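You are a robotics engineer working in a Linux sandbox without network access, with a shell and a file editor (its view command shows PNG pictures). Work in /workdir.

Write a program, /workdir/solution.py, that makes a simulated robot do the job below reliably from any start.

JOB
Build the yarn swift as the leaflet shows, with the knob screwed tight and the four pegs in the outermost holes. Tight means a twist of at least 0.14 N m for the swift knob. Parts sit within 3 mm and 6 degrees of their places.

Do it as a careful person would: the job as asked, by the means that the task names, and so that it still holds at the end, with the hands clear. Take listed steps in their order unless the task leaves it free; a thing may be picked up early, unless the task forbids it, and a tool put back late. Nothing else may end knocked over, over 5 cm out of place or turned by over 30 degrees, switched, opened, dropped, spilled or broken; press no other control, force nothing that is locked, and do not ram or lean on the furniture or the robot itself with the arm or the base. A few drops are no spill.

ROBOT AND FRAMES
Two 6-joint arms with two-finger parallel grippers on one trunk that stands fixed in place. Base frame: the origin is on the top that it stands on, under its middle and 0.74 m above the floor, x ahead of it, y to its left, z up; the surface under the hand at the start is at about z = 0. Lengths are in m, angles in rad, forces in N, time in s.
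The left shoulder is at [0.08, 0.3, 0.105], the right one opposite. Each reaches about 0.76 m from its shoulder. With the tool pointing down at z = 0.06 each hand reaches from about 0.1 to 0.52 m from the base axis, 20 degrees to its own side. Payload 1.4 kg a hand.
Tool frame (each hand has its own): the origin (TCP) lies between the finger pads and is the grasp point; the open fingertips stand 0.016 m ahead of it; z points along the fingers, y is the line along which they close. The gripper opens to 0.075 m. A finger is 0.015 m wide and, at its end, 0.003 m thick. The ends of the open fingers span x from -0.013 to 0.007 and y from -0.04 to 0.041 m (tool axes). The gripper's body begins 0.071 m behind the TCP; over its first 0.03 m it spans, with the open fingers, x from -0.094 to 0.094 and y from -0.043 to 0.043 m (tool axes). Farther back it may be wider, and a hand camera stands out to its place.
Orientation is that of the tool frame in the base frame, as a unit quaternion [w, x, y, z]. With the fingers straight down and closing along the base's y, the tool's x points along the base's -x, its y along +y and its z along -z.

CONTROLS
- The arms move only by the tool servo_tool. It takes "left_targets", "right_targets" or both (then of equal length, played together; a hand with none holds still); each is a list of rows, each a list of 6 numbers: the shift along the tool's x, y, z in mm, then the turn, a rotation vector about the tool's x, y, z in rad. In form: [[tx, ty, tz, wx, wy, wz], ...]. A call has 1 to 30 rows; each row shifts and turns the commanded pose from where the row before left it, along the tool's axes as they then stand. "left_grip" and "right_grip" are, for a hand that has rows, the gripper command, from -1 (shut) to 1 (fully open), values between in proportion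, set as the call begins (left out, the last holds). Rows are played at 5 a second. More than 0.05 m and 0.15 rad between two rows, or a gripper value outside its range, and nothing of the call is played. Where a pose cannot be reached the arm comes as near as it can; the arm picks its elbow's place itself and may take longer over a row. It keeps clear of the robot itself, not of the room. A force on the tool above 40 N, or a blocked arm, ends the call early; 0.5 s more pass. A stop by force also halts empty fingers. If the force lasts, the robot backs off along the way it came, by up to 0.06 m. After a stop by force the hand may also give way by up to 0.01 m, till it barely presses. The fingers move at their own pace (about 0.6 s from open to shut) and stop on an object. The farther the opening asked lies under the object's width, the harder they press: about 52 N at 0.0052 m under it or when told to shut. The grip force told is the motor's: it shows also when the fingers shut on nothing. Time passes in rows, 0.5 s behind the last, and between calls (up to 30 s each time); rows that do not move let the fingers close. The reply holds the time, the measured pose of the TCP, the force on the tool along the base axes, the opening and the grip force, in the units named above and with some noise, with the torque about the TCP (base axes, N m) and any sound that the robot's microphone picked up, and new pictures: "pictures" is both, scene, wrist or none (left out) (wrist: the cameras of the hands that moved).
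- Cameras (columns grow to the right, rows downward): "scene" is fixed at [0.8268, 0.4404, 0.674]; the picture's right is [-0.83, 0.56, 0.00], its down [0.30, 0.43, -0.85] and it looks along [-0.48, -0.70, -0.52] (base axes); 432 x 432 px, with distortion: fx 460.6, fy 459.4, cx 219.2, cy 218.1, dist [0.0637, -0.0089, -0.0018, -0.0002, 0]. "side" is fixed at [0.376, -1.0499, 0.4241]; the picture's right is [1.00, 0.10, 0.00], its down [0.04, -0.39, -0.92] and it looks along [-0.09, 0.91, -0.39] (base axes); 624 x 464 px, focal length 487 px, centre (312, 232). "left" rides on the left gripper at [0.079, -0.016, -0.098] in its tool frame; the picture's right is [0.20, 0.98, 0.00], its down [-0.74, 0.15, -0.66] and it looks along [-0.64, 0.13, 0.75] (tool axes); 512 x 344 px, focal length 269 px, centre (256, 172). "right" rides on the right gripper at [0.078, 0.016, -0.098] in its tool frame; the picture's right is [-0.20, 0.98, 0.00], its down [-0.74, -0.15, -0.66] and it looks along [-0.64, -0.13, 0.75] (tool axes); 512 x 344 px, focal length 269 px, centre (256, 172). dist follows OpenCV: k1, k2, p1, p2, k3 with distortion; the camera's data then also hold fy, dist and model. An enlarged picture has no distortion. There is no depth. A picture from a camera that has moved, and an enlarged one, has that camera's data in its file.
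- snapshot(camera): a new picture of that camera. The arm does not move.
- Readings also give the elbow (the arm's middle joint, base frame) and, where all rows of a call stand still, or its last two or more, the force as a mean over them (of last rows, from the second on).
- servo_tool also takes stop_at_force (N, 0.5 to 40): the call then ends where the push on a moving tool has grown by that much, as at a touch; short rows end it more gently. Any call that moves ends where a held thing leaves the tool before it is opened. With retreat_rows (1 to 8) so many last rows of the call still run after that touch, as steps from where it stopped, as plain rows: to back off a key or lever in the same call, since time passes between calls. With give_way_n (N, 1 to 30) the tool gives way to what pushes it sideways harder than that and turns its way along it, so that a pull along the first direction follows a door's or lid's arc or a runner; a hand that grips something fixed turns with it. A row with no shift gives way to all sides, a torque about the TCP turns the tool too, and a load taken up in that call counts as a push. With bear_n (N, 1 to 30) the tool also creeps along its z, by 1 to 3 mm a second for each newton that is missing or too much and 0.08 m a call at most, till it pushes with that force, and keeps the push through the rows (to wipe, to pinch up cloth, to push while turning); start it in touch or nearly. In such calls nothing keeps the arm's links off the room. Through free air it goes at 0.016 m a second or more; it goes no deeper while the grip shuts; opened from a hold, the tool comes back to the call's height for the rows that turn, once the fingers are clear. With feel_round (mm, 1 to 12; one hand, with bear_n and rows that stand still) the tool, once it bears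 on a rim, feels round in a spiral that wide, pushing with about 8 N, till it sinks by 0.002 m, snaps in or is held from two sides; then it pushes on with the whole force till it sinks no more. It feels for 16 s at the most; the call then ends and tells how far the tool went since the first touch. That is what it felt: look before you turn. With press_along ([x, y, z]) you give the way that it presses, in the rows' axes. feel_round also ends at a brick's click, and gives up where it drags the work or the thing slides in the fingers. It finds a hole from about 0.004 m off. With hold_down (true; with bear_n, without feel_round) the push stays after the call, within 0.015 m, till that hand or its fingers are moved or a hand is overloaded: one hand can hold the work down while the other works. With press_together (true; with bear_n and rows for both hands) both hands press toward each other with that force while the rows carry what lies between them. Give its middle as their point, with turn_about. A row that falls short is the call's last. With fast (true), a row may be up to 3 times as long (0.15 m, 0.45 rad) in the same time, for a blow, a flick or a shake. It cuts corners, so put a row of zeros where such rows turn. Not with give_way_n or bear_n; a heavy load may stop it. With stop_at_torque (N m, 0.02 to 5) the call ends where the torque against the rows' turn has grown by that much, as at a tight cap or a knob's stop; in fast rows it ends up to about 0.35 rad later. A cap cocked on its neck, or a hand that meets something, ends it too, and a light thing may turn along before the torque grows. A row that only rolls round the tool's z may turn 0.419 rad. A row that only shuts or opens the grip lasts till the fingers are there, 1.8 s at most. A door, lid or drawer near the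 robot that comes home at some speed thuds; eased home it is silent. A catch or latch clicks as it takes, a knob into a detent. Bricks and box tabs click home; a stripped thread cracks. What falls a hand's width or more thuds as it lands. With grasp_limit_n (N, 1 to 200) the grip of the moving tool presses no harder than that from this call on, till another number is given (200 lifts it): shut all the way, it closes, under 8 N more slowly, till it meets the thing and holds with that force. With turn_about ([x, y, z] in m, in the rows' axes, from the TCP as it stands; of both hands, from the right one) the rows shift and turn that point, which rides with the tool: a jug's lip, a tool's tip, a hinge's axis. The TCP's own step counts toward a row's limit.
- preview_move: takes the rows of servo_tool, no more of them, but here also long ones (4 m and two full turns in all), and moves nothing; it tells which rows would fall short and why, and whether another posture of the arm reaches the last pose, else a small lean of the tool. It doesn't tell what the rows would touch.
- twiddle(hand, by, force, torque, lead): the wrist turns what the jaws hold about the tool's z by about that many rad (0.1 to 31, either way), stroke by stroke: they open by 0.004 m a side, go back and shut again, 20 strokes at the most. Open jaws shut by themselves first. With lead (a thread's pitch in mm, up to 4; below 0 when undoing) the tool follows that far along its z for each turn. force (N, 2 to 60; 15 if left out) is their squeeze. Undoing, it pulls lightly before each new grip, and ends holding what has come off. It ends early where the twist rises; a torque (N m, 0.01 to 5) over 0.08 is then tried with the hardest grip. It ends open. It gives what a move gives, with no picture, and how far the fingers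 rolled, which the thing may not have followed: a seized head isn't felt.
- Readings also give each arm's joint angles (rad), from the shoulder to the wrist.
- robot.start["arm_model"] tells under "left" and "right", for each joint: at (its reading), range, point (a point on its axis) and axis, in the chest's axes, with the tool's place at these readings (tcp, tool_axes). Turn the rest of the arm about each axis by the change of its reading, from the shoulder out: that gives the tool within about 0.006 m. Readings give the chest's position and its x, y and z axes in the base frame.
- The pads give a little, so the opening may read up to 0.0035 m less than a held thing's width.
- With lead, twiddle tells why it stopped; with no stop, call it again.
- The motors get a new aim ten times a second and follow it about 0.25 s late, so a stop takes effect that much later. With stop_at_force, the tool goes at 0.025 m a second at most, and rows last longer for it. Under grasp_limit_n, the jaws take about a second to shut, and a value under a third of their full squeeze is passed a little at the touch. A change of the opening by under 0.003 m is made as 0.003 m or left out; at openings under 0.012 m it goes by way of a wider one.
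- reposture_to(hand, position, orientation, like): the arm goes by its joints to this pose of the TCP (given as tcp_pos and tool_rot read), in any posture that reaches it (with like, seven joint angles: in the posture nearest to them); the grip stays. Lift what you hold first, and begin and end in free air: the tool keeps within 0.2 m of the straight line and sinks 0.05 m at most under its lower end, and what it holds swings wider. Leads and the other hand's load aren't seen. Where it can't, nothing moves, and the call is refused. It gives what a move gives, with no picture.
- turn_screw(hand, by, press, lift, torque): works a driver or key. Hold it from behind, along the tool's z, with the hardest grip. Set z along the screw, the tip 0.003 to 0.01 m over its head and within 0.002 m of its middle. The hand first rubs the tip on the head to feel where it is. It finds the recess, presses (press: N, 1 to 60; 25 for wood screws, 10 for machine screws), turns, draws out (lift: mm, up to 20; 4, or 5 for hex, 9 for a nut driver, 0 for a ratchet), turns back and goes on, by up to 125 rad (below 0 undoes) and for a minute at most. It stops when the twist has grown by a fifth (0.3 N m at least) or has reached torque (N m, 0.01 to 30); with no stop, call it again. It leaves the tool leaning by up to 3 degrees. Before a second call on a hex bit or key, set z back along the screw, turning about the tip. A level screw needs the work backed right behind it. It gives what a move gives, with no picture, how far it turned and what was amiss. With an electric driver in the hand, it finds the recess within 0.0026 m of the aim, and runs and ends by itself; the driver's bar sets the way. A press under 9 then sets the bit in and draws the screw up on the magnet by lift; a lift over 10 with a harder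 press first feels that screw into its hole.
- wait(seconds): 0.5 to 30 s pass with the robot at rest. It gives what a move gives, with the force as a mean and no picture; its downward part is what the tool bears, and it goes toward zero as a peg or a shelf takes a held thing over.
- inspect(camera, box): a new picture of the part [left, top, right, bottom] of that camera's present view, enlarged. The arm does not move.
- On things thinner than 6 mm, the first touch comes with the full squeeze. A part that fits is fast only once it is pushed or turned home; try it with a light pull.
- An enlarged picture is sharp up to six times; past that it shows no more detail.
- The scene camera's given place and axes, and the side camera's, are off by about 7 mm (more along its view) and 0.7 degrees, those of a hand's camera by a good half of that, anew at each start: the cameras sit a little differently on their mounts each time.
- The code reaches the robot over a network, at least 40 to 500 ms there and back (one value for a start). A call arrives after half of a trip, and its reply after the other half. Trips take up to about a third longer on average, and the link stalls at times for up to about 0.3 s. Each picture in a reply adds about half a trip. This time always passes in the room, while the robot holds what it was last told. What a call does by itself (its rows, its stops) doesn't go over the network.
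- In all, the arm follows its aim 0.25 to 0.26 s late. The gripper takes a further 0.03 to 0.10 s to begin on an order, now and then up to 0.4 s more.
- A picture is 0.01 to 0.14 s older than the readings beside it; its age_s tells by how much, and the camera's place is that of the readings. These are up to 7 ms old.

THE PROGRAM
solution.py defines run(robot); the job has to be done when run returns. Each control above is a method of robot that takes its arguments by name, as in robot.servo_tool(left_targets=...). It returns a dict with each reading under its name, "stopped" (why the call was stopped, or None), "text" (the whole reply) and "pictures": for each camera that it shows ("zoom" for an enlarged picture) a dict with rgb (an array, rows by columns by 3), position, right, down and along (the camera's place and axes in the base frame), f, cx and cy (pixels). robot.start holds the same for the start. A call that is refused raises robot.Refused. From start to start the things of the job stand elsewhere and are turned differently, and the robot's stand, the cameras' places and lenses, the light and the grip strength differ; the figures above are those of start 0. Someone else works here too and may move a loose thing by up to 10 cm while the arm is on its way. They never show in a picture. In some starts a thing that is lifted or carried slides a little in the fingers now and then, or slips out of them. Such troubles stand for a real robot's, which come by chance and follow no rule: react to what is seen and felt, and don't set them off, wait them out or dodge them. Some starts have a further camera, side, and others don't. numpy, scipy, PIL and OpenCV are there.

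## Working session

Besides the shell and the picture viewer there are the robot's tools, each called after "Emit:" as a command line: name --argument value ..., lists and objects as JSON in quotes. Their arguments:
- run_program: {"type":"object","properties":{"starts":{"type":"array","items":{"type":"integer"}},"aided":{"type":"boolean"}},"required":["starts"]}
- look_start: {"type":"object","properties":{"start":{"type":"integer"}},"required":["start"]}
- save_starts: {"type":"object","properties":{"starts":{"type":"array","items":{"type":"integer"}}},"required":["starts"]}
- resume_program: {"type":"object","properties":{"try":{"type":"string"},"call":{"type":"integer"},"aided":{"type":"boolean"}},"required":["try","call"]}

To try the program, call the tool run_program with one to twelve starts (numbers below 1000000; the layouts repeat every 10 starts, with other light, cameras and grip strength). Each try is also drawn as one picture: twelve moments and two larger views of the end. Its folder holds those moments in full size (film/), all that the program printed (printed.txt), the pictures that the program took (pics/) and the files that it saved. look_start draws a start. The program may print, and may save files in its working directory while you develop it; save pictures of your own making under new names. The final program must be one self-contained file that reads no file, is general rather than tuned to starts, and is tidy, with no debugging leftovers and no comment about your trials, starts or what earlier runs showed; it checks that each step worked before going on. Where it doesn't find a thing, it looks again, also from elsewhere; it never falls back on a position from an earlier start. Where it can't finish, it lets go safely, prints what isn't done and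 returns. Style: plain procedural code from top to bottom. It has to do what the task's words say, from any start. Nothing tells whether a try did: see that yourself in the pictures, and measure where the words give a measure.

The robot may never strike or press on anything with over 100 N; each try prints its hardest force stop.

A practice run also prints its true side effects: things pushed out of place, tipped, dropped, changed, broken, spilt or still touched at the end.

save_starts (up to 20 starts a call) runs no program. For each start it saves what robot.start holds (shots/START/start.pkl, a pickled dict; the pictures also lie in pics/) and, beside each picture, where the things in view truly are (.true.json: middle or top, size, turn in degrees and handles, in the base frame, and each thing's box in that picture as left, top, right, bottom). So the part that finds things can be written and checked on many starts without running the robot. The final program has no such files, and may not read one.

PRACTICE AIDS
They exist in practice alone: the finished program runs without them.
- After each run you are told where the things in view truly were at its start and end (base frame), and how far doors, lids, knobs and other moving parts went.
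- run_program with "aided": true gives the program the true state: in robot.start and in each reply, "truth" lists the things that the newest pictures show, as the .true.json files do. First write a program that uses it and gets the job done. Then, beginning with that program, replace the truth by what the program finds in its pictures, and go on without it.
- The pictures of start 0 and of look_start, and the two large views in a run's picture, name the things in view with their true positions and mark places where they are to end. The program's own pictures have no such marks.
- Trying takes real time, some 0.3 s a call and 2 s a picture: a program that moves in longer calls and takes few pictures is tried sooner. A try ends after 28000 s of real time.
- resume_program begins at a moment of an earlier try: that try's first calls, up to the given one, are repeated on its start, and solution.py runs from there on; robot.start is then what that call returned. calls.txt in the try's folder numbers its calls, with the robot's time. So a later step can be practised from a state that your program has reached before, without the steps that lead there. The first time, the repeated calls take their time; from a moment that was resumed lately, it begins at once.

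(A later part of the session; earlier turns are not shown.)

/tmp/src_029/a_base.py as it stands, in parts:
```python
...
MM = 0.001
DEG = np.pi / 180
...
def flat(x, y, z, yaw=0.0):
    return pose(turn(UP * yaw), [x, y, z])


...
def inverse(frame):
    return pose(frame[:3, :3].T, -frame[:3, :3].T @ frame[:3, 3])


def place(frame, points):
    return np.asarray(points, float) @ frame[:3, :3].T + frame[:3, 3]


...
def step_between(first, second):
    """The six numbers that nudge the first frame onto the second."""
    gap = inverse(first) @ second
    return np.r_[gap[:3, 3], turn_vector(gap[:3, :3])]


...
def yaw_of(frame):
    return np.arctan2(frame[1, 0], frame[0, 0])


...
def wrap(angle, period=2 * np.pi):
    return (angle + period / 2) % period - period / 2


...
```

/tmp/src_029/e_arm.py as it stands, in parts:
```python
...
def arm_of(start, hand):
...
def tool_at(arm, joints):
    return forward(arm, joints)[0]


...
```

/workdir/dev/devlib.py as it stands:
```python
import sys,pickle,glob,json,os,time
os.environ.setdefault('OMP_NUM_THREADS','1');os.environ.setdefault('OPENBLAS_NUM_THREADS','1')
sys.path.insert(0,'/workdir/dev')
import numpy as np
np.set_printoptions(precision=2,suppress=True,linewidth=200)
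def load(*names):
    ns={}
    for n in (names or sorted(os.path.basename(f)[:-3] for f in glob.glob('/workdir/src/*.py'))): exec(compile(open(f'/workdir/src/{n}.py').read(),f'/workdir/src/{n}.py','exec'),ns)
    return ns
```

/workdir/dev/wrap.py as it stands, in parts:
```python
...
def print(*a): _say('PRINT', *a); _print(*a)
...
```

View /tmp/o.png

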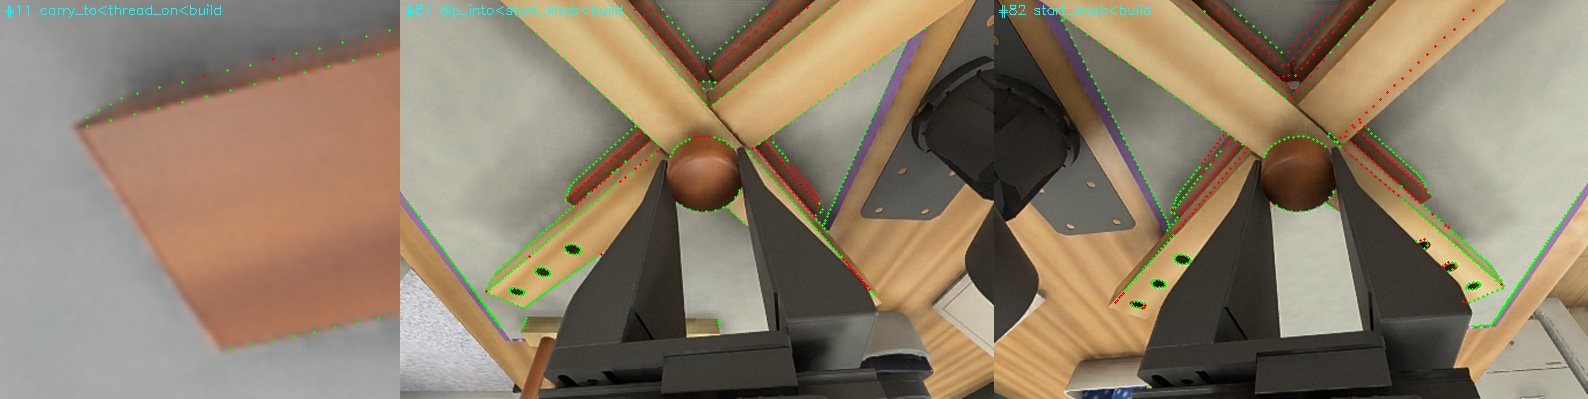

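```bash
cd /workdir; cat > dev/t19.py <<'E'
import sys, pickle, glob; sys.path.insert(0,'/workdir/dev')
from ov import *
for d in sorted(glob.glob('runs/030_start*'))[1:8]:
    st, LOG, calls = pickle.load(open(d+'/log.pkl','rb')); M=pickle.load(open(d+'/moves.pkl','rb')); arm=arm_of(st,'right')
    print(d)
    for m in M:
        if m['tag'].startswith('travel') and 'look_around' not in m['tag']:
            L=next((L for L in LOG if L['call']==m['call']+1),None)
            if L is None: continue
            goal=tool_at(arm,m['path'][-1]); a=step_between(goal,tool_at(arm,m['joints']+m['bias']))[:3]/MM; b=step_between(tool_at(arm,m['joints']+m['bias']),L['scene']['hand'].pose)[:3]/MM
            if np.linalg.norm(a+b)>6.5: print('  ',m['call'],m['tag'][7:30],L['held'],'landing',a.round(0),((m['joints']+m['bias']-m['path'][-1])*1000).round(),'bias',b.round(0),m['joints'].round(1))
E
python dev/t19.py
```

```text
runs/030_start10
   331 reach_round<pick None landing [ 4.  6. -2.] [  4. -23.  18.   9. -12. -14.] bias [-0.  0.  0.] [ 0.9 -0.1  1.9  1.1  1.4 -0.6]
   346 carry_to<set_peg peg 4 landing [-7. -7. -0.] [ 32.  25. -20. -26.  11.  16.] bias [ 2. -2. -1.] [-1.5 -0.6  2.2  1.3  1.3 -1.1]
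   373 reach_round<pick None landing [ 4. -7. -4.] [-22. -24.  15.  10. -13. -14.] bias [ 1.  1. -1.] [ 0.8 -0.   1.8  1.   1.7  0.3]
   388 carry_to<set_peg peg 3 landing [-5. -4.  5.] [-14.  29. -21.   3.   6.  -9.] bias [-1. -1.  0.] [-0.5  0.1  1.7  1.   1.7  0.3]
   431 carry_to<set_peg peg 2 landing [-1. -4. -4.] [ -4. -32.  -2.  13.   4.  -6.] bias [ 2. -0. -2.] [ 1.3 -0.7  2.2  1.4  1.9  1.1]
   458 reach_round<pick None landing [ 2.  3. 10.] [ 6. 26.  4. -6. -2.  9.] bias [ 1. -0.  1.] [ 0.6  0.3  1.4  1.   1.5 -0.2]
runs/030_start11
runs/030_start12
   358 reach_round<pick None landing [-1. 14.  0.] [ 33. -20.  21.   1.  -7.  16.] bias [ 0. -0.  1.] [ 1.   0.   1.8  1.   1.4 -0.5]
   387 reach_round<pick None landing [-2. 10. -1.] [ 27. -18.  13.   1.  -4.  14.] bias [1. 2. 3.] [ 1.1  0.   1.8  1.   1.4 -0.5]
   401 carry_to<set_peg peg 4 landing [-5. -9. -4.] [  4.  36. -36.  -9.  10.  -2.] bias [ 5. -2.  1.] [-1.4 -0.6  2.2  1.4  1.3 -1.1]
   439 reach_round<pick None landing [ 9. -0. -7.] [ 11. -44.  36.   3.  -0.   9.] bias [2. 2. 2.] [0.9 0.1 1.7 1.  1.7 0.4]
   476 reach_round<pick None landing [ 7. -4.  1.] [ 12. -20.  41. -12.   2.  12.] bias [3. 2. 2.] [0.8 0.3 1.4 1.2 1.9 1.1]
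   488 carry_to<set_peg peg 2 landing [ 0. -3. -8.] [  9. -30. -15.  27.   1.  11.] bias [4. 2. 1.] [ 1.3 -0.6  2.2  1.4  1.9  1.1]
   515 reach_round<pick None landing [ 3.  0. 10.] [ -1.   8.  30. -30.  -3.   0.] bias [2. 2. 2.] [ 0.7  0.5  1.3  1.   1.5 -0.1]
runs/030_start13
runs/030_start14
   38 reach_round<pick None landing [ 0. -3. -6.] [ -3. -12.  -8.   3.  10.   2.] bias [ 2. -1.  1.] [-0.7  0.4  1.6  1.2  1.6 -0.7]
   240 carry_to<start_knob knob landing [-3.  3.  8.] [ -6.  21.  14.  -2. -23.  -5.] bias [-3. -2. -1.] [ 0.3 -0.3  2.2  1.3  1.6 -1.6]
   242 carry_to<set_down knob landing [ 39.  40. -40.] [  5. -50. -60. 312. 107.  37.] bias [3. 6. 5.] [ 1.  -0.1  2.1  1.3  1.7 -1.1]
runs/030_start15
   346 carry_to<set_peg peg 4 landing [ 0. -4. -3.] [-20.   4. -11.   3.  -3. -33.] bias [ 3. -2. -1.] [-1.4 -0.6  2.2  1.4  1.2 -1.1]
   365 reach_round<pick None landing [5. 5. 1.] [17. -8. 20. -9.  2. 13.] bias [-1.  0.  2.] [0.9 0.2 1.7 1.  1.7 0.4]
   403 reach_round<pick None landing [6. 2. 3.] [13.  3. 16. -9.  1. 14.] bias [-0.  1.  3.] [0.8 0.4 1.4 1.3 1.9 1.1]
   453 reach_round<pick None landing [ 3. -6.  6.] [-12.   4.  19. -15.  -1. -13.] bias [ 1. -2.  2.] [ 0.7  0.5  1.3  1.1  1.5 -0.1]
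   463 carry_to<set_peg peg 1 landing [-2. -6.  0.] [-14.   5.  -7.  -2.  -1. -18.] bias [ 0. -1.  0.] [ 0.3  0.1  1.7  1.   1.5 -0.1]
runs/030_start3
```

```bash
cd /workdir; cat > dev/slides.py <<'E'
import sys, pickle, glob; sys.path.insert(0,'/workdir/dev')
from ov import *
N={'foot':'swift foot','cross foot':'cross foot','spacer':'nylon spacer','lower arm':'swift arm','upper arm':'swift arm','knob':'swift knob','peg':'yarn peg'}
for d in sorted(sum([glob.glob(f'runs/{p}_start*') for p in sys.argv[1:]],[])):
    st, LOG, calls = pickle.load(open(d+'/log.pkl','rb')); out=[]; ref=None
    tb=[t for t in st['truth'] if t['name']=='swift parts board'][0]
    for i,L in enumerate(LOG):
        if not L['held'] or L['held'] not in L['scene']: ref=None; continue
        sc=L['scene']; kind=sc[L['held']].kind; b=sc['board'].pose
        W=flat(*tb['centre'][:2],0,yaw_of(b)+wrap(tb['yaw']*DEG-yaw_of(b),np.pi))@inverse(b)
        def local(L):
            H=W@L['scene']['hand'].pose
            T=min((t for t in L['truth'] if t['name']==N[kind]),key=lambda t:np.linalg.norm(t['centre']-H[:3,3]),default=None)
            return (place(inverse(H),T['centre']),T['tilt']) if T else (None,0)
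        if ref is None: ref=local(LOG[i-1])[0]
        p,tilt=local(L)
        if p is None or ref is None: continue
        if np.linalg.norm(p-ref)>3*MM and L['tag'].split('<')[0] in('pick','carry_to','push_in'):
            out.append(f"#{i} {L['held']} {L['tag'].split('<')[0]} {((p-ref)/MM).round()} t{min(tilt,180-tilt)}")
        ref=p
    print(d[5:],'; '.join(out))
E
python dev/slides.py 029 030
```

```text
029_start0 
029_start2 #141 peg 3 carry_to [-2. -2.  1.] t1
029_start4 
029_start7 #71 upper arm carry_to [ 0. -1.  5.] t4
030_start1 #11 cross foot carry_to [ 0. -0.  4.] t4; #36 cross foot carry_to [-1. -1.  5.] t4
030_start10 
030_start11 
030_start12 
030_start13 
030_start14 #85 knob carry_to [-1. -9. -9.] t5
030_start15 
030_start3 
030_start5 
030_start6 
030_start8 
030_start9 #10 cross foot pick [-1. -1. 15.] t0
```

```bash
cd /workdir && wc -l src/* && cat mk.sh && cat src/a_base.py src/b_shapes.py src/c_edges.py
```

```text
   88 src/a_base.py
   98 src/b_shapes.py
  150 src/c_edges.py
  142 src/d_scene.py
  190 src/e_arm.py
  225 src/f_find.py
  125 src/g_plan.py
  182 src/h_handle.py
  310 src/z_run.py
 1510 total
#!/bin/bash
cd /workdir; cat src/*.py > solution.py; [ "$1" = final ] || cat dev/wrap.py >> solution.py; python -m py_compile solution.py
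"""Builds the yarn swift with one arm, guided by that hand's camera.

A model of the kit is fitted to the edges in every picture. That tells where the hand truly is, where the
parts lie and how a held part sits in the fingers; the moves are then corrected for the joints' play.
"""
from copy import copy
from itertools import product
from types import SimpleNamespace

import cv2
import numpy as np
from scipy.linalg import eigh
from scipy.optimize import least_squares
from scipy.spatial.transform import Rotation

UP = np.array([0.0, 0.0, 1.0])
MM = 0.001
DEG = np.pi / 180


class Setback(Exception):
    """Something that ends the present try at a step."""


# ---------------------------------------------------------------- poses

def turn(vector):
    return cv2.Rodrigues(np.array(vector, float))[0]


def turn_vector(rotation):
    return Rotation.from_matrix(rotation).as_rotvec()


def pose(rotation, position):
    frame = np.eye(4)
    frame[:3, :3], frame[:3, 3] = rotation, position
    return frame


def flat(x, y, z, yaw=0.0):
    return pose(turn(UP * yaw), [x, y, z])


def raised(frame, height):
    return pose(frame[:3, :3], frame[:3, 3] + UP * height)


def inverse(frame):
    return pose(frame[:3, :3].T, -frame[:3, :3].T @ frame[:3, 3])


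def place(frame, points):
    return np.asarray(points, float) @ frame[:3, :3].T + frame[:3, 3]


def nudge(frame, step):
    """The frame shifted and turned by six numbers along its own axes."""
    return frame @ pose(turn(step[3:]), step[:3])


def step_between(first, second):
    """The six numbers that nudge the first frame onto the second."""
    gap = inverse(first) @ second
    return np.r_[gap[:3, 3], turn_vector(gap[:3, :3])]


def six(*values):
    """Three lengths in mm and three angles in degrees, as metres and radians."""
    return np.array(values) * np.repeat([MM, DEG], 3)


def yaw_of(frame):
    return np.arctan2(frame[1, 0], frame[0, 0])


def tilt_of(frame):
    return np.arccos(np.clip(frame[2, 2], -1, 1))


def wrap(angle, period=2 * np.pi):
    return (angle + period / 2) % period - period / 2


def unit(vectors):
    return vectors / np.maximum(np.linalg.norm(vectors, axis=-1, keepdims=True), 1e-12)


# ---------------------------------------------------------------- the shapes of the kit and the fingers (in mm)

# What things are made of, and how that looks beside the mat: log red/green, log green/blue, log brightness.
MAT, RED, YELLOW, PALE, WHITE, GLOSSY, PURPLE, TABLE, FINGER = range(9)
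LOOKS = np.array([[0, 0, 0], [0.43, 0.32, -0.2], [0.22, 0.32, 0.1], [0.14, 0.27, 0.05], [0, 0, 0.35], [0, 0, 0.3],
                  [0.25, -0.35, -0.3], [0.23, 0.29, -0.1], [0, 0, -0.9]])


def solid(low, high, stuff):
    """The convex body between two rings of corners: its planes, and points along its edges."""
    count = len(low)
    corners = np.vstack([low, high]) * MM
    ring, after = np.arange(count), (np.arange(count) + 1) % count
    faces = [corners[[i, j, count + j, count + i]] for i, j in zip(ring, after)] + [corners[:count], corners[count:]]
    middle = corners.mean(0)
    normals = unit(np.array([np.cross(face, np.roll(face, -1, 0)).sum(0) for face in faces]))
    centres = np.array([face.mean(0) for face in faces])
    normals *= np.sign(np.sum(normals * (centres - middle), 1))[:, None]
    edges = []
    for i, j in zip(ring, after):
        for a, b, left, right in ((j, count + j, i, j), (i, j, i, count), (count + i, count + j, i, count + 1)):
            along = corners[b] - corners[a]
            pieces = int(np.linalg.norm(along) / (4 * MM)) + 1
            for share in (np.arange(pieces) + 0.5) / pieces:
                edges.append(np.r_[corners[a] + share * along, along / pieces, normals[left], normals[right], count > 8])
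    return dict(normals=normals, offsets=np.sum(normals * centres, 1), middle=middle, stuff=stuff, corners=corners,
                radius=np.linalg.norm(corners - middle, axis=1).max(), edges=np.array(edges))


def slab(outline, width, stuff, y=0.0):
    """An outline of x and z, drawn out along y."""
    return solid(*[[(x, y + side * width / 2, z) for x, z in outline] for side in (-1, 1)], stuff)


def block(x0, x1, z0, z1, width, stuff, y=0.0):
    return slab([(x0, z0), (x1, z0), (x1, z1), (x0, z1)], width, stuff, y)


def circle(radius, z, count=24):
    angles = np.arange(count) * 2 * np.pi / count
    return np.c_[radius * np.cos(angles), radius * np.sin(angles), np.full(count, float(z))]


def lathe(profile, stuff):
    """A turned body from pairs of radius and height."""
    return [solid(circle(*low), circle(*high), stuff) for low, high in zip(profile, profile[1:]) if high[1] > low[1]]


def bar(length, width, height, notch, notch_up, stuff):
    """A bar with a half-lap notch in its middle and a bevel at each end."""
    def level(z):
        return z if notch_up else height - z
    end, gap = length / 2, notch / 2
    outline = [(gap, 0), (end, 0), (end, height - 3), (end - 3, height), (gap, height)]
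    halves = [slab([(side * x, level(z)) for x, z in outline], width, stuff) for side in (-1, 1)]
    return halves + [block(-gap, gap, level(0), level(height / 2 - 0.2), width, stuff)]


def shape(solids, holes=()):
    """Solids and holes (x, z, radius), with all their edge points in one table."""
    spokes = circle(1, 0, 12)
    rims = [np.c_[(spokes * radius + [x, 0, z]) * MM, np.cross(UP, spokes) * radius * MM / 2,
                  np.tile(UP, (12, 1)), -spokes, np.full(12, 2)] for x, z, radius in holes]
    table = np.vstack([body['edges'] for body in solids] + rims)
    corners = np.vstack([body['corners'] for body in solids])
    return dict(solids=solids, point=table[:, :3], tangent=table[:, 3:6], left=table[:, 6:9], right=table[:, 9:12],
                round=table[:, 12] == 1, rim=table[:, 12] == 2, size=np.ptp(corners, axis=0), stuff=solids[0]['stuff'])


def finger(side):
    levels = [(16, -5.1, 6.1, 2.9), (-9, -25, 6.8, 6.4), (-53, -45, 8, 23), (-71, -45, 8, 23)]
    rings = [[(back, 0, z), (front, 0, z), (front, side * thick, z), (back, side * thick, z)]
             for z, back, front, thick in levels]
    return shape([solid(low, high, FINGER) for low, high in zip(rings, rings[1:])])


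PEG_HOLES = [(side * x, 18, 4.9) for side in (-1, 1) for x in (110, 145, 180)]
SHAPES = {
    'foot': shape(bar(219.8, 35.75, 20, 37.3, True, RED) + lathe([(4, 10), (4, 61)], GLOSSY)),
    'cross foot': shape(bar(219.8, 35.75, 20, 37.3, False, RED), [(0, 20, 4.5)]),
    'spacer': shape(lathe([(21.9, 0), (21.9, 11.8)], WHITE), [(0, 12, 4.5)]),
    'lower arm': shape(bar(399.8, 29.85, 18, 31.4, True, YELLOW), PEG_HOLES + [(0, 8.8, 4.5)]),
    'upper arm': shape(bar(399.8, 29.85, 18, 31.4, False, YELLOW), PEG_HOLES + [(0, 18, 4.5)]),
    'knob': shape(lathe([(11, 0), (11, 5), (15.9, 7.8), (15.9, 17.5), (15, 20), (6, 23)], RED)),
    'peg': shape(lathe([(2.7, 0), (4.2, 1.5), (4.2, 16), (7.85, 16), (7.85, 73), (6.5, 78.5), (8.7, 83.6), (6.3, 90.7)], RED)
                 + lathe([(6.3, 90.7), (6, 91.6)], GLOSSY)),
    'rack': shape([block(-107.5, 107.5, 0, 18, 34, PALE)]),
    'board': shape([block(-312.2, 312.2, 0, 8, 324.4, MAT)]
                   + [block(side * 320, side * 312.2, 0, 8.04, 340, PURPLE) for side in (-1, 1)]
                   + [block(-312.2, 312.2, 0, 8.04, 7.8, PURPLE, side * 166.1) for side in (-1, 1)]),
    'finger -': finger(-1),
    'finger +': finger(1),
}
ROUND = ('spacer', 'knob', 'peg')
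MAT_TOP = 8 * MM
BOLT_TOP = 61 * MM


# ---------------------------------------------------------------- fitting shapes to the edges in a picture
# A "body" is a shape with a pose in the camera's frame.

def project(picture, points):
    return points[..., :2] / np.maximum(points[..., 2:], 1e-3) * picture['f'] + [picture['cx'], picture['cy']] - 0.5


def rays_of(picture, pixels):
    pixels = np.asarray(pixels, float)
    return np.concatenate([(pixels + 0.5 - [picture['cx'], picture['cy']]) / picture['f'], np.ones(pixels.shape[:-1] + (1,))], -1)


def in_frame(picture, pixels):
    """Which pixels lie within the picture and above the gripper's body."""
    height, width = picture['rgb'].shape[:2]
    return (pixels > 5).all(-1) & (pixels < [width - 5, 0.82 * height]).all(-1)


def cast(bodies, rays):
    """What each ray meets first: its depth, the body's number, the stuff and the normal."""
    depth, owner = np.full(len(rays), np.inf), np.full(len(rays), -1)
    stuff, normal = np.full(len(rays), TABLE), np.zeros((len(rays), 3))
    ways = unit(rays)
    for number, (form, frame) in enumerate(bodies):
        for body in form['solids']:
            middle = place(frame, body['middle'])
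            near = np.flatnonzero(np.maximum(ways @ middle, 0) ** 2 >= middle @ middle - body['radius'] ** 2)
            if not len(near):
                continue
            normals = body['normals'] @ frame[:3, :3].T
            slope = rays[near] @ normals.T
            reach = (body['offsets'] + normals @ frame[:3, 3]) / np.where(np.abs(slope) < 1e-12, 1e-12, slope)
            entering = np.where(slope < 0, reach, -np.inf)
            face, enter = entering.argmax(1), entering.max(1)
            hit = (enter < np.where(slope >= 0, reach, np.inf).min(1)) & (enter > 0) & (enter < depth[near])
            index = near[hit]
            depth[index], owner[index], stuff[index], normal[index] = enter[hit], number, body['stuff'], normals[face[hit]]
    return depth, owner, stuff, normal


def edges_in_view(picture, bodies, up):
    """The edge points that the picture should show, each with the change of look across it."""
    found = []
    for number, (form, frame) in enumerate(bodies):
        point = place(frame, form['point'])
        left, right = form['left'] @ frame[:3, :3].T, form['right'] @ frame[:3, :3].T
        faces_left, faces_right = np.sum(left * point, 1) < 0, np.sum(right * point, 1) < 0
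        crease = faces_left & faces_right & (np.sum(left * right, 1) < 0.5)
        pixel = project(picture, point)
        keep = np.where(form['rim'], np.sum(left * unit(point), 1) < -0.3, (faces_left != faces_right) | crease)
        keep &= (point[:, 2] > 0.02) & (point[:, 2] < 0.6) & in_frame(picture, pixel)
        index = np.flatnonzero(keep)
        along = project(picture, point[index] + form['tangent'][index] @ frame[:3, :3].T) - pixel[index]
        across = unit(along)[:, ::-1] * [1, -1]
        inward = project(picture, point[index] + right[index] * MM) - pixel[index]
        across[form['rim'][index] & (np.sum(across * inward, 1) < 0)] *= -1
        found.append(dict(body=np.full(len(index), number), index=index, local=form['point'][index], point=point[index],
                          pixel=pixel[index], across=across, length=np.linalg.norm(along, axis=1), rim=form['rim'][index],
                          round=form['round'][index], left=left[index], right=right[index]))
    edges = {key: np.concatenate([entry[key] for entry in found]) for key in found[0]}
    depth = cast(bodies, edges['point'] / edges['point'][:, 2:])[0]
    edges = subset(edges, depth > edges['point'][:, 2] - 0.7 * MM)
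    count = len(edges['body'])
    beside = np.vstack([edges['pixel'] - 2 * edges['across'], edges['pixel'] + 2 * edges['across']])
    depth, owner, stuff, normal = [value.reshape(2, count, *value.shape[1:]) for value in cast(bodies, rays_of(picture, beside))]
    own = owner == edges['body']
    adjoining = own & (edges['round'] | (np.maximum(np.sum(normal * edges['left'], 2), np.sum(normal * edges['right'], 2)) > 0.9))
    behind = ~adjoining & (depth > edges['point'][:, 2] - 3 * MM)
    same_face = (stuff[0] == stuff[1]) & (np.sum(normal[0] * normal[1], 1) > 0.5)
    look = LOOKS[stuff]
    look[..., 2] -= np.where(owner < 0, 0, 0.45 * (1 - np.clip(normal @ up, 0, 1)) * (stuff != FINGER))
    edges['contrast'] = np.where(edges['rim'][:, None], [0, 0, -0.9], look[1] - look[0])
    edges['stuff'] = stuff.T
    edges['either'] = (stuff == WHITE).any(0) & (stuff == MAT).any(0)
    plain = adjoining.any(0) & (adjoining | behind).all(0) & ~same_face
    plain &= np.linalg.norm(edges['contrast'], axis=1) > 0.15
    plain &= (stuff != GLOSSY).all(0) & ((stuff != TABLE).all(0) | (stuff == RED).any(0) | (stuff == FINGER).any(0))
    return subset(edges, np.where(edges['rim'], own.all(0) & same_face, plain) & (edges['length'] > 0.2))


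def subset(table, choice):
    return {key: value[choice] for key, value in table.items()}


def look_of(rgb):
    logs = np.log(rgb + 6.0)
    return np.stack([logs[..., 0] - logs[..., 1], logs[..., 1] - logs[..., 2], np.log(rgb.mean(-1) + 6.0)], -1)


def sample(image, pixels):
    pixels = pixels.astype(np.float32)
    return cv2.remap(image, pixels[..., 0], pixels[..., 1], cv2.INTER_LINEAR, borderMode=cv2.BORDER_REPLICATE)


def agreement(edges, steps):
    """How well changes of look agree with those across the edges: 1 where they are the same."""
    wanted, steps = edges['contrast'] * [1, 1, 0.45], steps * [1, 1, 0.45]
    along = np.einsum('ijk,ik->ij', steps, unit(wanted))
    along = np.where(edges['either'][:, None], np.abs(along), along)
    aside = np.sqrt(np.maximum(np.sum(steps ** 2, 2) - along ** 2, 0))
    return (along - 0.4 * aside) / np.maximum(np.linalg.norm(wanted, axis=1), 0.12)[:, None]


def edge_scores(picture, edges, reach):
    """How well the picture shows each edge at half-pixel steps across it, and the colours there."""
    offsets = np.arange(-2 * reach - 8, 2 * reach + 9) / 2
    pixels = edges['pixel'][:, None] + offsets[:, None] * edges['across'][:, None]
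    sideways = edges['across'][:, None, ::-1] * [0.8, -0.8] * ~edges['rim'][:, None, None]
    image = picture['rgb'].astype(np.float32)
    colours = sum(sample(image, pixels + k * sideways) for k in (-1, 0, 1)) / 3
    look = look_of(colours)
    return agreement(edges, look[:, 11:-5] - look[:, 5:-11]), colours


def met_under(picture, edges, moves):
    """For each move of the edges, given in the camera's frame, the length of them that the picture shows."""
    look = look_of(cv2.GaussianBlur(picture['rgb'].astype(np.float32), (0, 0), 1))
    pixels = project(picture, np.einsum('mij,pj->pmi', moves[:, :3, :3], edges['point']) + moves[:, :3, 3])
    across = 2.5 * edges['across'][:, None]
    scores = agreement(edges, sample(look, pixels + across) - sample(look, pixels - across))
    return np.minimum(edges['length'], 8) * np.where(edges['rim'], 2, 1) @ np.clip(scores, 0, 0.7)


def match_edges(picture, edges, reach):
    """For each edge up to three places across it where the picture shows such an edge, with their scores."""
    score, colours = edge_scores(picture, edges, reach)
    peak = np.zeros_like(score)
    inner = score[:, 1:-1]
    peak[:, 1:-1] = np.where((inner > score[:, :-2]) & (inner >= score[:, 2:]) & (inner > 0.2), inner, 0)
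    best = np.argsort(-peak, 1)[:, :3]
    rows = np.arange(len(score))[:, None]
    window = colours[rows[..., None], best[..., None] + 8 + np.arange(-5, 6)]
    change = unit(window[:, :, -2:].mean(2) - window[:, :, :2].mean(2))
    slope = np.maximum(np.einsum('ijkc,ijc->ijk', np.diff(window, axis=2), change), 0) ** 2
    shift = slope @ (np.arange(10) - 4.5) / np.maximum(slope.sum(2), 1e-6)
    return (best + shift) / 2 - reach, np.minimum(peak[rows, best], 1)


def best_shift(picture, edges, reach):
    """The shift in the picture at which the most edges are met."""
    score = np.clip(edge_scores(picture, edges, reach)[0], 0, 1).astype(np.float32)
    score = cv2.blur(cv2.dilate(score, np.ones((1, 7))), (5, 1))
    grid = np.mgrid[-reach:reach + 1:2, -reach:reach + 1:2].reshape(2, -1).T
    grid = grid[np.linalg.norm(grid, axis=1) <= reach]
    column = np.rint((edges['across'] @ grid.T + reach) * 2).astype(int)
    weight = np.minimum(edges['length'], 6) * np.where(edges['rim'], 2, 1)
    total = weight @ np.take_along_axis(score, column, 1)
    return grid[np.argmax(total * (1 - 0.1 * np.sum(grid ** 2, 1) / reach ** 2))]
```

```bash
cd /workdir && cat src/d_scene.py src/e_arm.py
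```

```text
# ---------------------------------------------------------------- the scene: what is where
# Each thing has a pose on another thing (or in the room), the pose that was expected, and the doubt about that.

FIXED = six(0, 0, 0, 0, 0, 0)
LYING = six(1.2, 1.2, 0, 0, 0, 0.6)
ROUGH = six(8, 8, 0, 0, 0, 3)
READ = six(3, 3, 3, 0.7, 0.7, 0.7)
GRIPPED = six(2, 0.7, 2, 0.7, 2, 1)
SLIDES = np.array([pose(turn([0, angle * DEG, 0]), [x * MM, 0, z * MM])
                   for x, z, angle in product(np.arange(-12, 13, 1.5), np.arange(-4.5, 13, 1.5), range(-20, 21, 2))])


def thing(kind, frame, doubt, on=None):
    return SimpleNamespace(kind=kind, pose=frame, expected=frame, doubt=doubt, on=on, seen=0.0, support=1.0)


def lying(kind, frame, doubt=LYING):
    """A thing that rests in the room, in any attitude; the doubt is given along the room's axes."""
    return thing(kind, frame, np.sqrt(np.kron(np.eye(2), frame[:3, :3].T ** 2) @ doubt ** 2))


def chain(scene, name):
    """The thing's name, and the names of all that it rests on."""
    return [name] + chain(scene, scene[name].on) if name else []


def where(scene, name):
    return where(scene, scene[name].on) @ scene[name].pose if name else np.eye(4)


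def frames_in_camera(scene):
    room = inverse(where(scene, 'camera'))
    return {name: room @ where(scene, name) for name in scene}


def scene_edges(scene, picture, fingers):
    """The edges in view, with their thing's name: those of the fingers, or those that no finger adjoins."""
    frames = frames_in_camera(scene)
    names = [name for name in scene if scene[name].kind]
    edges = edges_in_view(picture, [(SHAPES[scene[name].kind], frames[name]) for name in names], where(scene, 'camera')[2, :3])
    edges['name'] = np.array(names)[edges['body']]
    at_finger = edges['stuff'] == FINGER
    if fingers:
        edges['contrast'] = np.sign(edges['contrast'][:, 2:]) * [0.1, 0.2, 1.0]
        return subset(edges, ~at_finger.all(1) & (edges['local'][:, 2] > -50 * MM))
    return subset(edges, ~at_finger.any(1))


def fit(scene, picture, reaches, fingers=False):
    """A copy of the scene, moved within its doubts till its edges meet those in the picture."""
    scene = {name: copy(item) for name, item in scene.items()}
    for reach in reaches:
        edges = scene_edges(scene, picture, fingers)
        if not len(edges['name']):
            break
        offsets, scores = match_edges(picture, edges, reach)
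        own = {name: edges['name'] == name for name in scene}
        rides = {name: sum(own[other] for other in scene if name in chain(scene, other)) - (name in chain(scene, 'camera'))
                 for name in scene if scene[name].doubt.any()}
        free = [name for name in rides if np.any(rides[name]) or name == 'hand']
        stiffness = 1 / np.maximum(np.concatenate([scene[name].doubt for name in free]), 1e-7) ** 2
        for scale in np.geomspace(reach / 1.5, reach / 6, 4):
            frames = frames_in_camera(scene)
            point = np.zeros_like(edges['point'])
            for name in scene:
                point[own[name]] = place(frames[name], edges['local'][own[name]])
            misses = offsets - np.sum((project(picture, point) - edges['pixel']) * edges['across'], 1)[:, None]
            trust = scores / (1 + (misses / scale) ** 2) ** 2
            best = np.arange(len(trust)), trust.argmax(1)
            weight = trust[best] * np.minimum(edges['length'], 6) / 6 / max(scale, 1.2) ** 2
            pull = np.c_[edges['across'], -np.sum(edges['across'] * point[:, :2], 1) / point[:, 2]] * picture['f'] / point[:, 2:]
            slopes = np.hstack([np.c_[pull @ frames[name][:3, :3], np.cross(point - frames[name][:3, 3], pull) @ frames[name][:3, :3]]
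                                * rides[name][:, None] for name in free])
            back = np.concatenate([step_between(scene[name].pose, scene[name].expected) for name in free])
            steps = np.linalg.solve(slopes.T @ (slopes * weight[:, None]) + np.diag(stiffness),
                                    slopes.T @ (weight * misses[best]) + stiffness * back)
            for name, step in zip(free, steps.reshape(-1, 6)):
                scene[name].pose = nudge(scene[name].pose, step)
    return scene


def judge(scene, picture):
    """Notes for each thing, with all that is on it, how much edge should show, how much does, and that share in its
    worst direction. Edges in deep shade or behind the robot do not count. Returns the length met less that missed."""
    edges = scene_edges(scene, picture, False)
    met = np.zeros(len(edges['name']), bool)
    if len(met):
        offsets, scores = match_edges(picture, edges, 3)
        met = ((np.abs(offsets) < 1.3) & (scores > 0)).any(1)
        light = picture['rgb'].max(2)
        beside = edges['pixel'][:, None] + edges['across'][:, None] * [[-3], [3]]
        counts = met | (sample(light, beside).max(1) > 0.42 * np.percentile(light, 90))
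        edges, met = subset(edges, counts), met[counts]
    frames = frames_in_camera(scene)
    for name, item in scene.items():
        choice = np.isin(edges['name'], [other for other in scene if name in chain(scene, other)])
        own = subset(edges, choice)
        pull = np.c_[own['across'], -np.sum(own['across'] * own['point'][:, :2], 1) / own['point'][:, 2]]
        pull = unit(pull @ frames[name][:3, :2]) * np.sqrt(own['length'])[:, None]
        found = pull[met[choice]]
        item.shown, item.met = np.sum(pull ** 2), np.sum(found ** 2)
        item.seen = np.linalg.eigvalsh(pull.T @ pull)[0]
        item.support = eigh(found.T @ found + 2 * np.eye(2), pull.T @ pull + 3 * np.eye(2), eigvals_only=True)[0]
    return edges['length'] @ np.where(met, 1, -1)


def shifted_camera(scene, picture, reach):
    """A copy of the scene with the hand turned about its camera so that the most edges in the room are met."""
    edges = scene_edges(scene, picture, False)
    edges = subset(edges, np.array(['hand' not in chain(scene, name) for name in edges['name']], bool))
    across, down = best_shift(picture, edges, reach) / picture['f'] if len(edges['name']) else (0, 0)
    hand = copy(scene['hand'])
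    hand.pose = nudge(where(scene, 'camera'), [0, 0, 0, down, -across, 0]) @ inverse(scene['camera'].pose)
    return {**scene, 'hand': hand}


def slid_load(scene, picture, name):
    """Copies of the scene with the held part slid between the fingers to where most of its edges are met."""
    edges, camera = scene_edges(scene, picture, False), scene['camera'].pose
    edges = subset(edges, edges['name'] == name)
    slides = SLIDES[SLIDES[:, 0, 0] == 1] if scene[name].kind in ROUND else SLIDES
    if not len(edges['name']):
        return []
    met = met_under(picture, edges, inverse(camera) @ slides @ camera) * (1 - 10 * np.linalg.norm(slides[:, :3, 3], axis=1) * (scene[name].kind == 'peg'))
    return [{**scene, name: thing(scene[name].kind, slide @ scene[name].pose, GRIPPED, 'hand')} for slide in slides[np.argsort(met)[-4:]]]


def follow_picture(scene, picture, held):
    """The best of several fits: from the expected view, from a shifted one, and with the held part slid."""
    fits = [fit(scene, picture, (10, 5, 3))]
    shifted = shifted_camera(scene, picture, 24)
    if np.linalg.norm(step_between(shifted['hand'].pose, scene['hand'].pose)[3:]) * picture['f'] > 5:
        fits.append(fit(shifted, picture, (10, 5, 3)))
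    best = max(fits, key=lambda fitted: judge(fitted, picture))
    if held and best[held].support < (0.3 if scene[held].kind in ('knob', 'peg') else 0.7):
        fits = [best] + [fit(slid, picture, (5, 3)) for slid in slid_load(best, picture, held)]
        for fitted in fits[1:]:
            judge(fitted, picture)
        best = max(fits, key=lambda fitted: fitted[held].met / (fitted[held].shown + 50) + 0.1 * (fitted is fits[0]))
    return best


# ---------------------------------------------------------------- the arm
# The true joint angles are the readings plus the gears' backlash and a bias, which each picture renews. They
# trail the command by the friction's play and by a sag, which each free move renews.

JOINTS = [0, 1, 3, 4, 5, 6]
SHOULDER = 1
PLAY = np.array([0.009, 0.011, 0.012, 0.010, 0.0105, 0.011])
BACKLASH = np.array([0.0025, 0.0005, 0.0005, 0.002, 0.0013, 0.0012])
SCATTER = 0.002
DOWN = np.diag([-1.0, 1.0, -1.0])
STILL = [0.0] * 6
OPEN = 75 * MM


def arm_of(start, hand):
    model = start['arm_model'][hand]
    chest = pose(np.eye(3), start['chest position'])
    points = place(chest, model['point'])[JOINTS]
    return SimpleNamespace(axes=unit(np.array(model['axis']))[JOINTS], points=points, base=points[0] * [1, 1, 0],
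                           at=np.array(model['at'])[JOINTS], limits=np.array(model['range'])[JOINTS],
                           tool=chest @ pose(turn(turn_vector(np.array(model['tool_axes']).T)), model['tcp']))


def forward(arm, joints):
    """The tool's pose, and how each joint shifts and turns it."""
    frame, axes, points = np.eye(4), [], []
    for axis, point, angle in zip(arm.axes, arm.points, joints - arm.at):
        axes.append(frame[:3, :3] @ axis)
        points.append(place(frame, point))
        rotation = turn(axis * angle)
        frame = frame @ pose(rotation, point - rotation @ point)
    frame = frame @ arm.tool
    return frame, np.c_[np.cross(axes, frame[:3, 3] - np.array(points)), axes].T


def tool_at(arm, joints):
    return forward(arm, joints)[0]


def bearing(arm, position):
    return np.arctan2(position[1] - arm.base[1], position[0] - arm.base[0])


def joints_for(arm, frame, joints=None):
    """The joint angles for a tool pose, whatever their limits; not numbers where there are none."""
    if joints is None:
        azimuth = bearing(arm, frame[:3, 3])
        joints = np.array([azimuth, 0.2, 1.8, 1.1, 1.57, wrap(azimuth - yaw_of(frame) - np.pi)])
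    for _ in range(20):
        reached, slopes = forward(arm, joints)
        error = np.r_[frame[:3, 3] - reached[:3, 3], turn_vector(frame[:3, :3] @ reached[:3, :3].T)]
        if np.abs(error).max() < 1e-6:
            return joints
        step = np.linalg.lstsq(slopes, error, rcond=1e-6)[0]
        joints = joints + step * min(1, 0.5 / np.abs(step).max())
    return np.full(6, np.nan)


def joint_room(job, joints):
    """How far the nearest joint is from its limit."""
    room = np.minimum(joints - job.bias - job.arm.limits[:, 0], job.arm.limits[:, 1] - joints + job.bias).min()
    return room if np.isfinite(room) else -1.0


def read_pose(reply, hand):
    w, x, y, z = reply[hand + '_tool_rot']
    return pose(Rotation.from_quat([x, y, z, w]).as_matrix(), reply[hand + '_tcp_pos'])


def camera_pose(picture):
    axes = np.array([picture['right'], picture['down'], picture['along']]).T
    return pose(turn(turn_vector(axes)), picture['position'])


def note(job, reply):
    """Takes a reply's readings into the scene."""
    job.reply = reply
    read = joints_for(job.arm, read_pose(reply, job.hand), np.array(reply[job.hand + '_joint angles'])[JOINTS])
    job.joints = np.clip(job.joints, read - BACKLASH, read + BACKLASH)
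    job.width = reply[job.hand + '_width']
    job.scene['hand'].pose = job.scene['hand'].expected = tool_at(job.arm, job.joints + job.bias)
    job.scene['finger -'].pose, job.scene['finger +'].pose = flat(0, -job.width / 2, 0), flat(0, job.width / 2, 0)


def servo(job, rows, opening=None, **options):
    if opening is not None:
        options[job.hand + '_grip'] = float(np.clip(2 * opening / OPEN - 1, -1, 1))
    note(job, job.robot.servo_tool(**{job.hand + '_targets': rows}, **options))
    if job.reply['stopped']:
        job.command = job.joints + job.sag


def play(job, commands, **options):
    """Sends joint commands as rows, split where they are too long."""
    way = [job.command]
    for joints in commands:
        step = step_between(tool_at(job.arm, way[-1]), tool_at(job.arm, joints))
        way += list(np.linspace(way[-1], joints, int(max(np.linalg.norm(step[:3]) / 0.04, np.linalg.norm(step[3:]) / 0.14)) + 2)[1:])
    for first in range(0, len(way) - 1, 30):
        frames = [tool_at(job.arm, joints) for joints in way[first:first + 31]]
        job.command = way[first:first + 31][-1]
        servo(job, [(step_between(a, b) / np.repeat([MM, 1], 3)).tolist() for a, b in zip(frames, frames[1:])], **options)
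        if job.reply['stopped']:
            raise Setback('the move was stopped: ' + str(job.reply['stopped']))


def follow(job, path, free=True, **options):
    """Goes through true joint angles, leading each joint by its play in the way that it has to go."""
    before, slack = job.joints + job.bias, job.command - job.joints - job.sag
    commands, travelled = [], np.zeros(6)
    for joints in path:
        step = joints - before
        slack = np.where(step == 0, slack, np.clip(slack + 15 * step, -job.play, job.play))
        travelled = np.where(travelled * step >= 0, travelled + step, step)
        commands.append(np.clip(joints - job.bias + job.sag + slack, *(job.arm.limits + [0.01, -0.01]).T))
        before = joints
    play(job, commands + commands[-1:] * 4 * free, **options)
    if free:
        slack, way = job.command - job.joints - job.sag, np.sign(travelled) * (np.abs(travelled) > 0.003)
        surprise = slack - np.where(way, way * job.play, np.clip(slack, -1.2 * job.play, 1.2 * job.play))
        job.sag = job.sag + 0.25 * surprise
        job.play = np.clip(job.play + 0.1 * way * surprise * (np.abs(travelled) < 0.15), 0.5 * PLAY, 2 * PLAY)


def line(job, joints, goal, pace):
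    """The joint angles along a straight way to the goal, in steps of the given length."""
    start = tool_at(job.arm, joints)
    step = step_between(start, goal)
    count = int(max(np.linalg.norm(step[:3]) / pace, np.linalg.norm(step[3:]) / 0.08)) + 1
    path = [joints]
    for share in np.arange(1, count + 1) / count:
        path.append(joints_for(job.arm, nudge(start, step * share), path[-1]))
        if joint_room(job, path[-1]) < min(0, joint_room(job, joints)):
            return path[1:-1]
    return path[1:]


def sweep(job, first, last):
    """The joint angles between two postures, setting off and arriving gently."""
    slopes = [forward(job.arm, first + share * (last - first))[1] @ (last - first) for share in (0, 0.5, 1)]
    count = int(max(max(np.linalg.norm(slope[:3]) / 0.018, np.linalg.norm(slope[3:]) / 0.06) for slope in slopes)) + 2
    return [first + (last - first) * (1 - np.cos(np.pi * i / count)) / 2 for i in range(1, count + 1)]


def go_straight(job, goal, pace=8 * MM, **options):
    path = line(job, job.joints + job.bias, goal, pace)
    if not path:
        raise Setback('a pose is out of reach')
    follow(job, path, **options)


def slopes_at(job, point):
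    """How each joint shifts a point of the tool and turns the tool."""
    frame, slopes = forward(job.arm, job.joints + job.bias)
    return np.vstack([slopes[:3] + np.cross(slopes[3:].T, frame[:3, :3] @ point).T, slopes[3:]])


def adjust(job, error, slopes):
    """Makes up for an error, given in tolerances, with no more joints than pay: each one lands with some scatter."""
    options = []
    for used in product((0, 1), repeat=6):
        step = used * np.linalg.lstsq(slopes * used, error, rcond=1e-6)[0]
        cost = np.sum((error - slopes @ step) ** 2) + np.sum((slopes * used * SCATTER) ** 2) + 0.05 * sum(used)
        options.append((cost + 100 * step @ step, step))
    step = min(options[1:], key=lambda option: option[0])[1]
    rise = min(step[SHOULDER], 0) * np.eye(6)[SHOULDER]
    follow(job, [job.joints + job.bias + part for part in (rise, (rise + step) / 2, step)])


def dip(job, depth, point=(0, 0, 0)):
    """Lowers a point of the tool by the shoulder alone, as that keeps the aim."""
    step = np.eye(6)[SHOULDER] * -depth / slopes_at(job, point)[2, SHOULDER]
    follow(job, [job.joints + job.bias + step * share for share in (0.25, 0.5, 0.75, 1)], free=False)


def swivel(job, start, centre, angle, drop=0.0):
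    """The joint angles that turn a tool pose about the upright through a point, as far as the wrist goes."""
    path = [job.joints + job.bias]
    for share in np.arange(1, 30) / 29:
        joints = joints_for(job.arm, flat(*centre[:2], -drop * share, angle * share) @ flat(*-centre[:2], 0) @ start, path[-1])
        if joint_room(job, joints) < min(0.1, joint_room(job, path[-1])):
            break
        path.append(joints)
    return path


def set_fingers(job, opening, **options):
    servo(job, [STILL] * 3, opening, **options)
```

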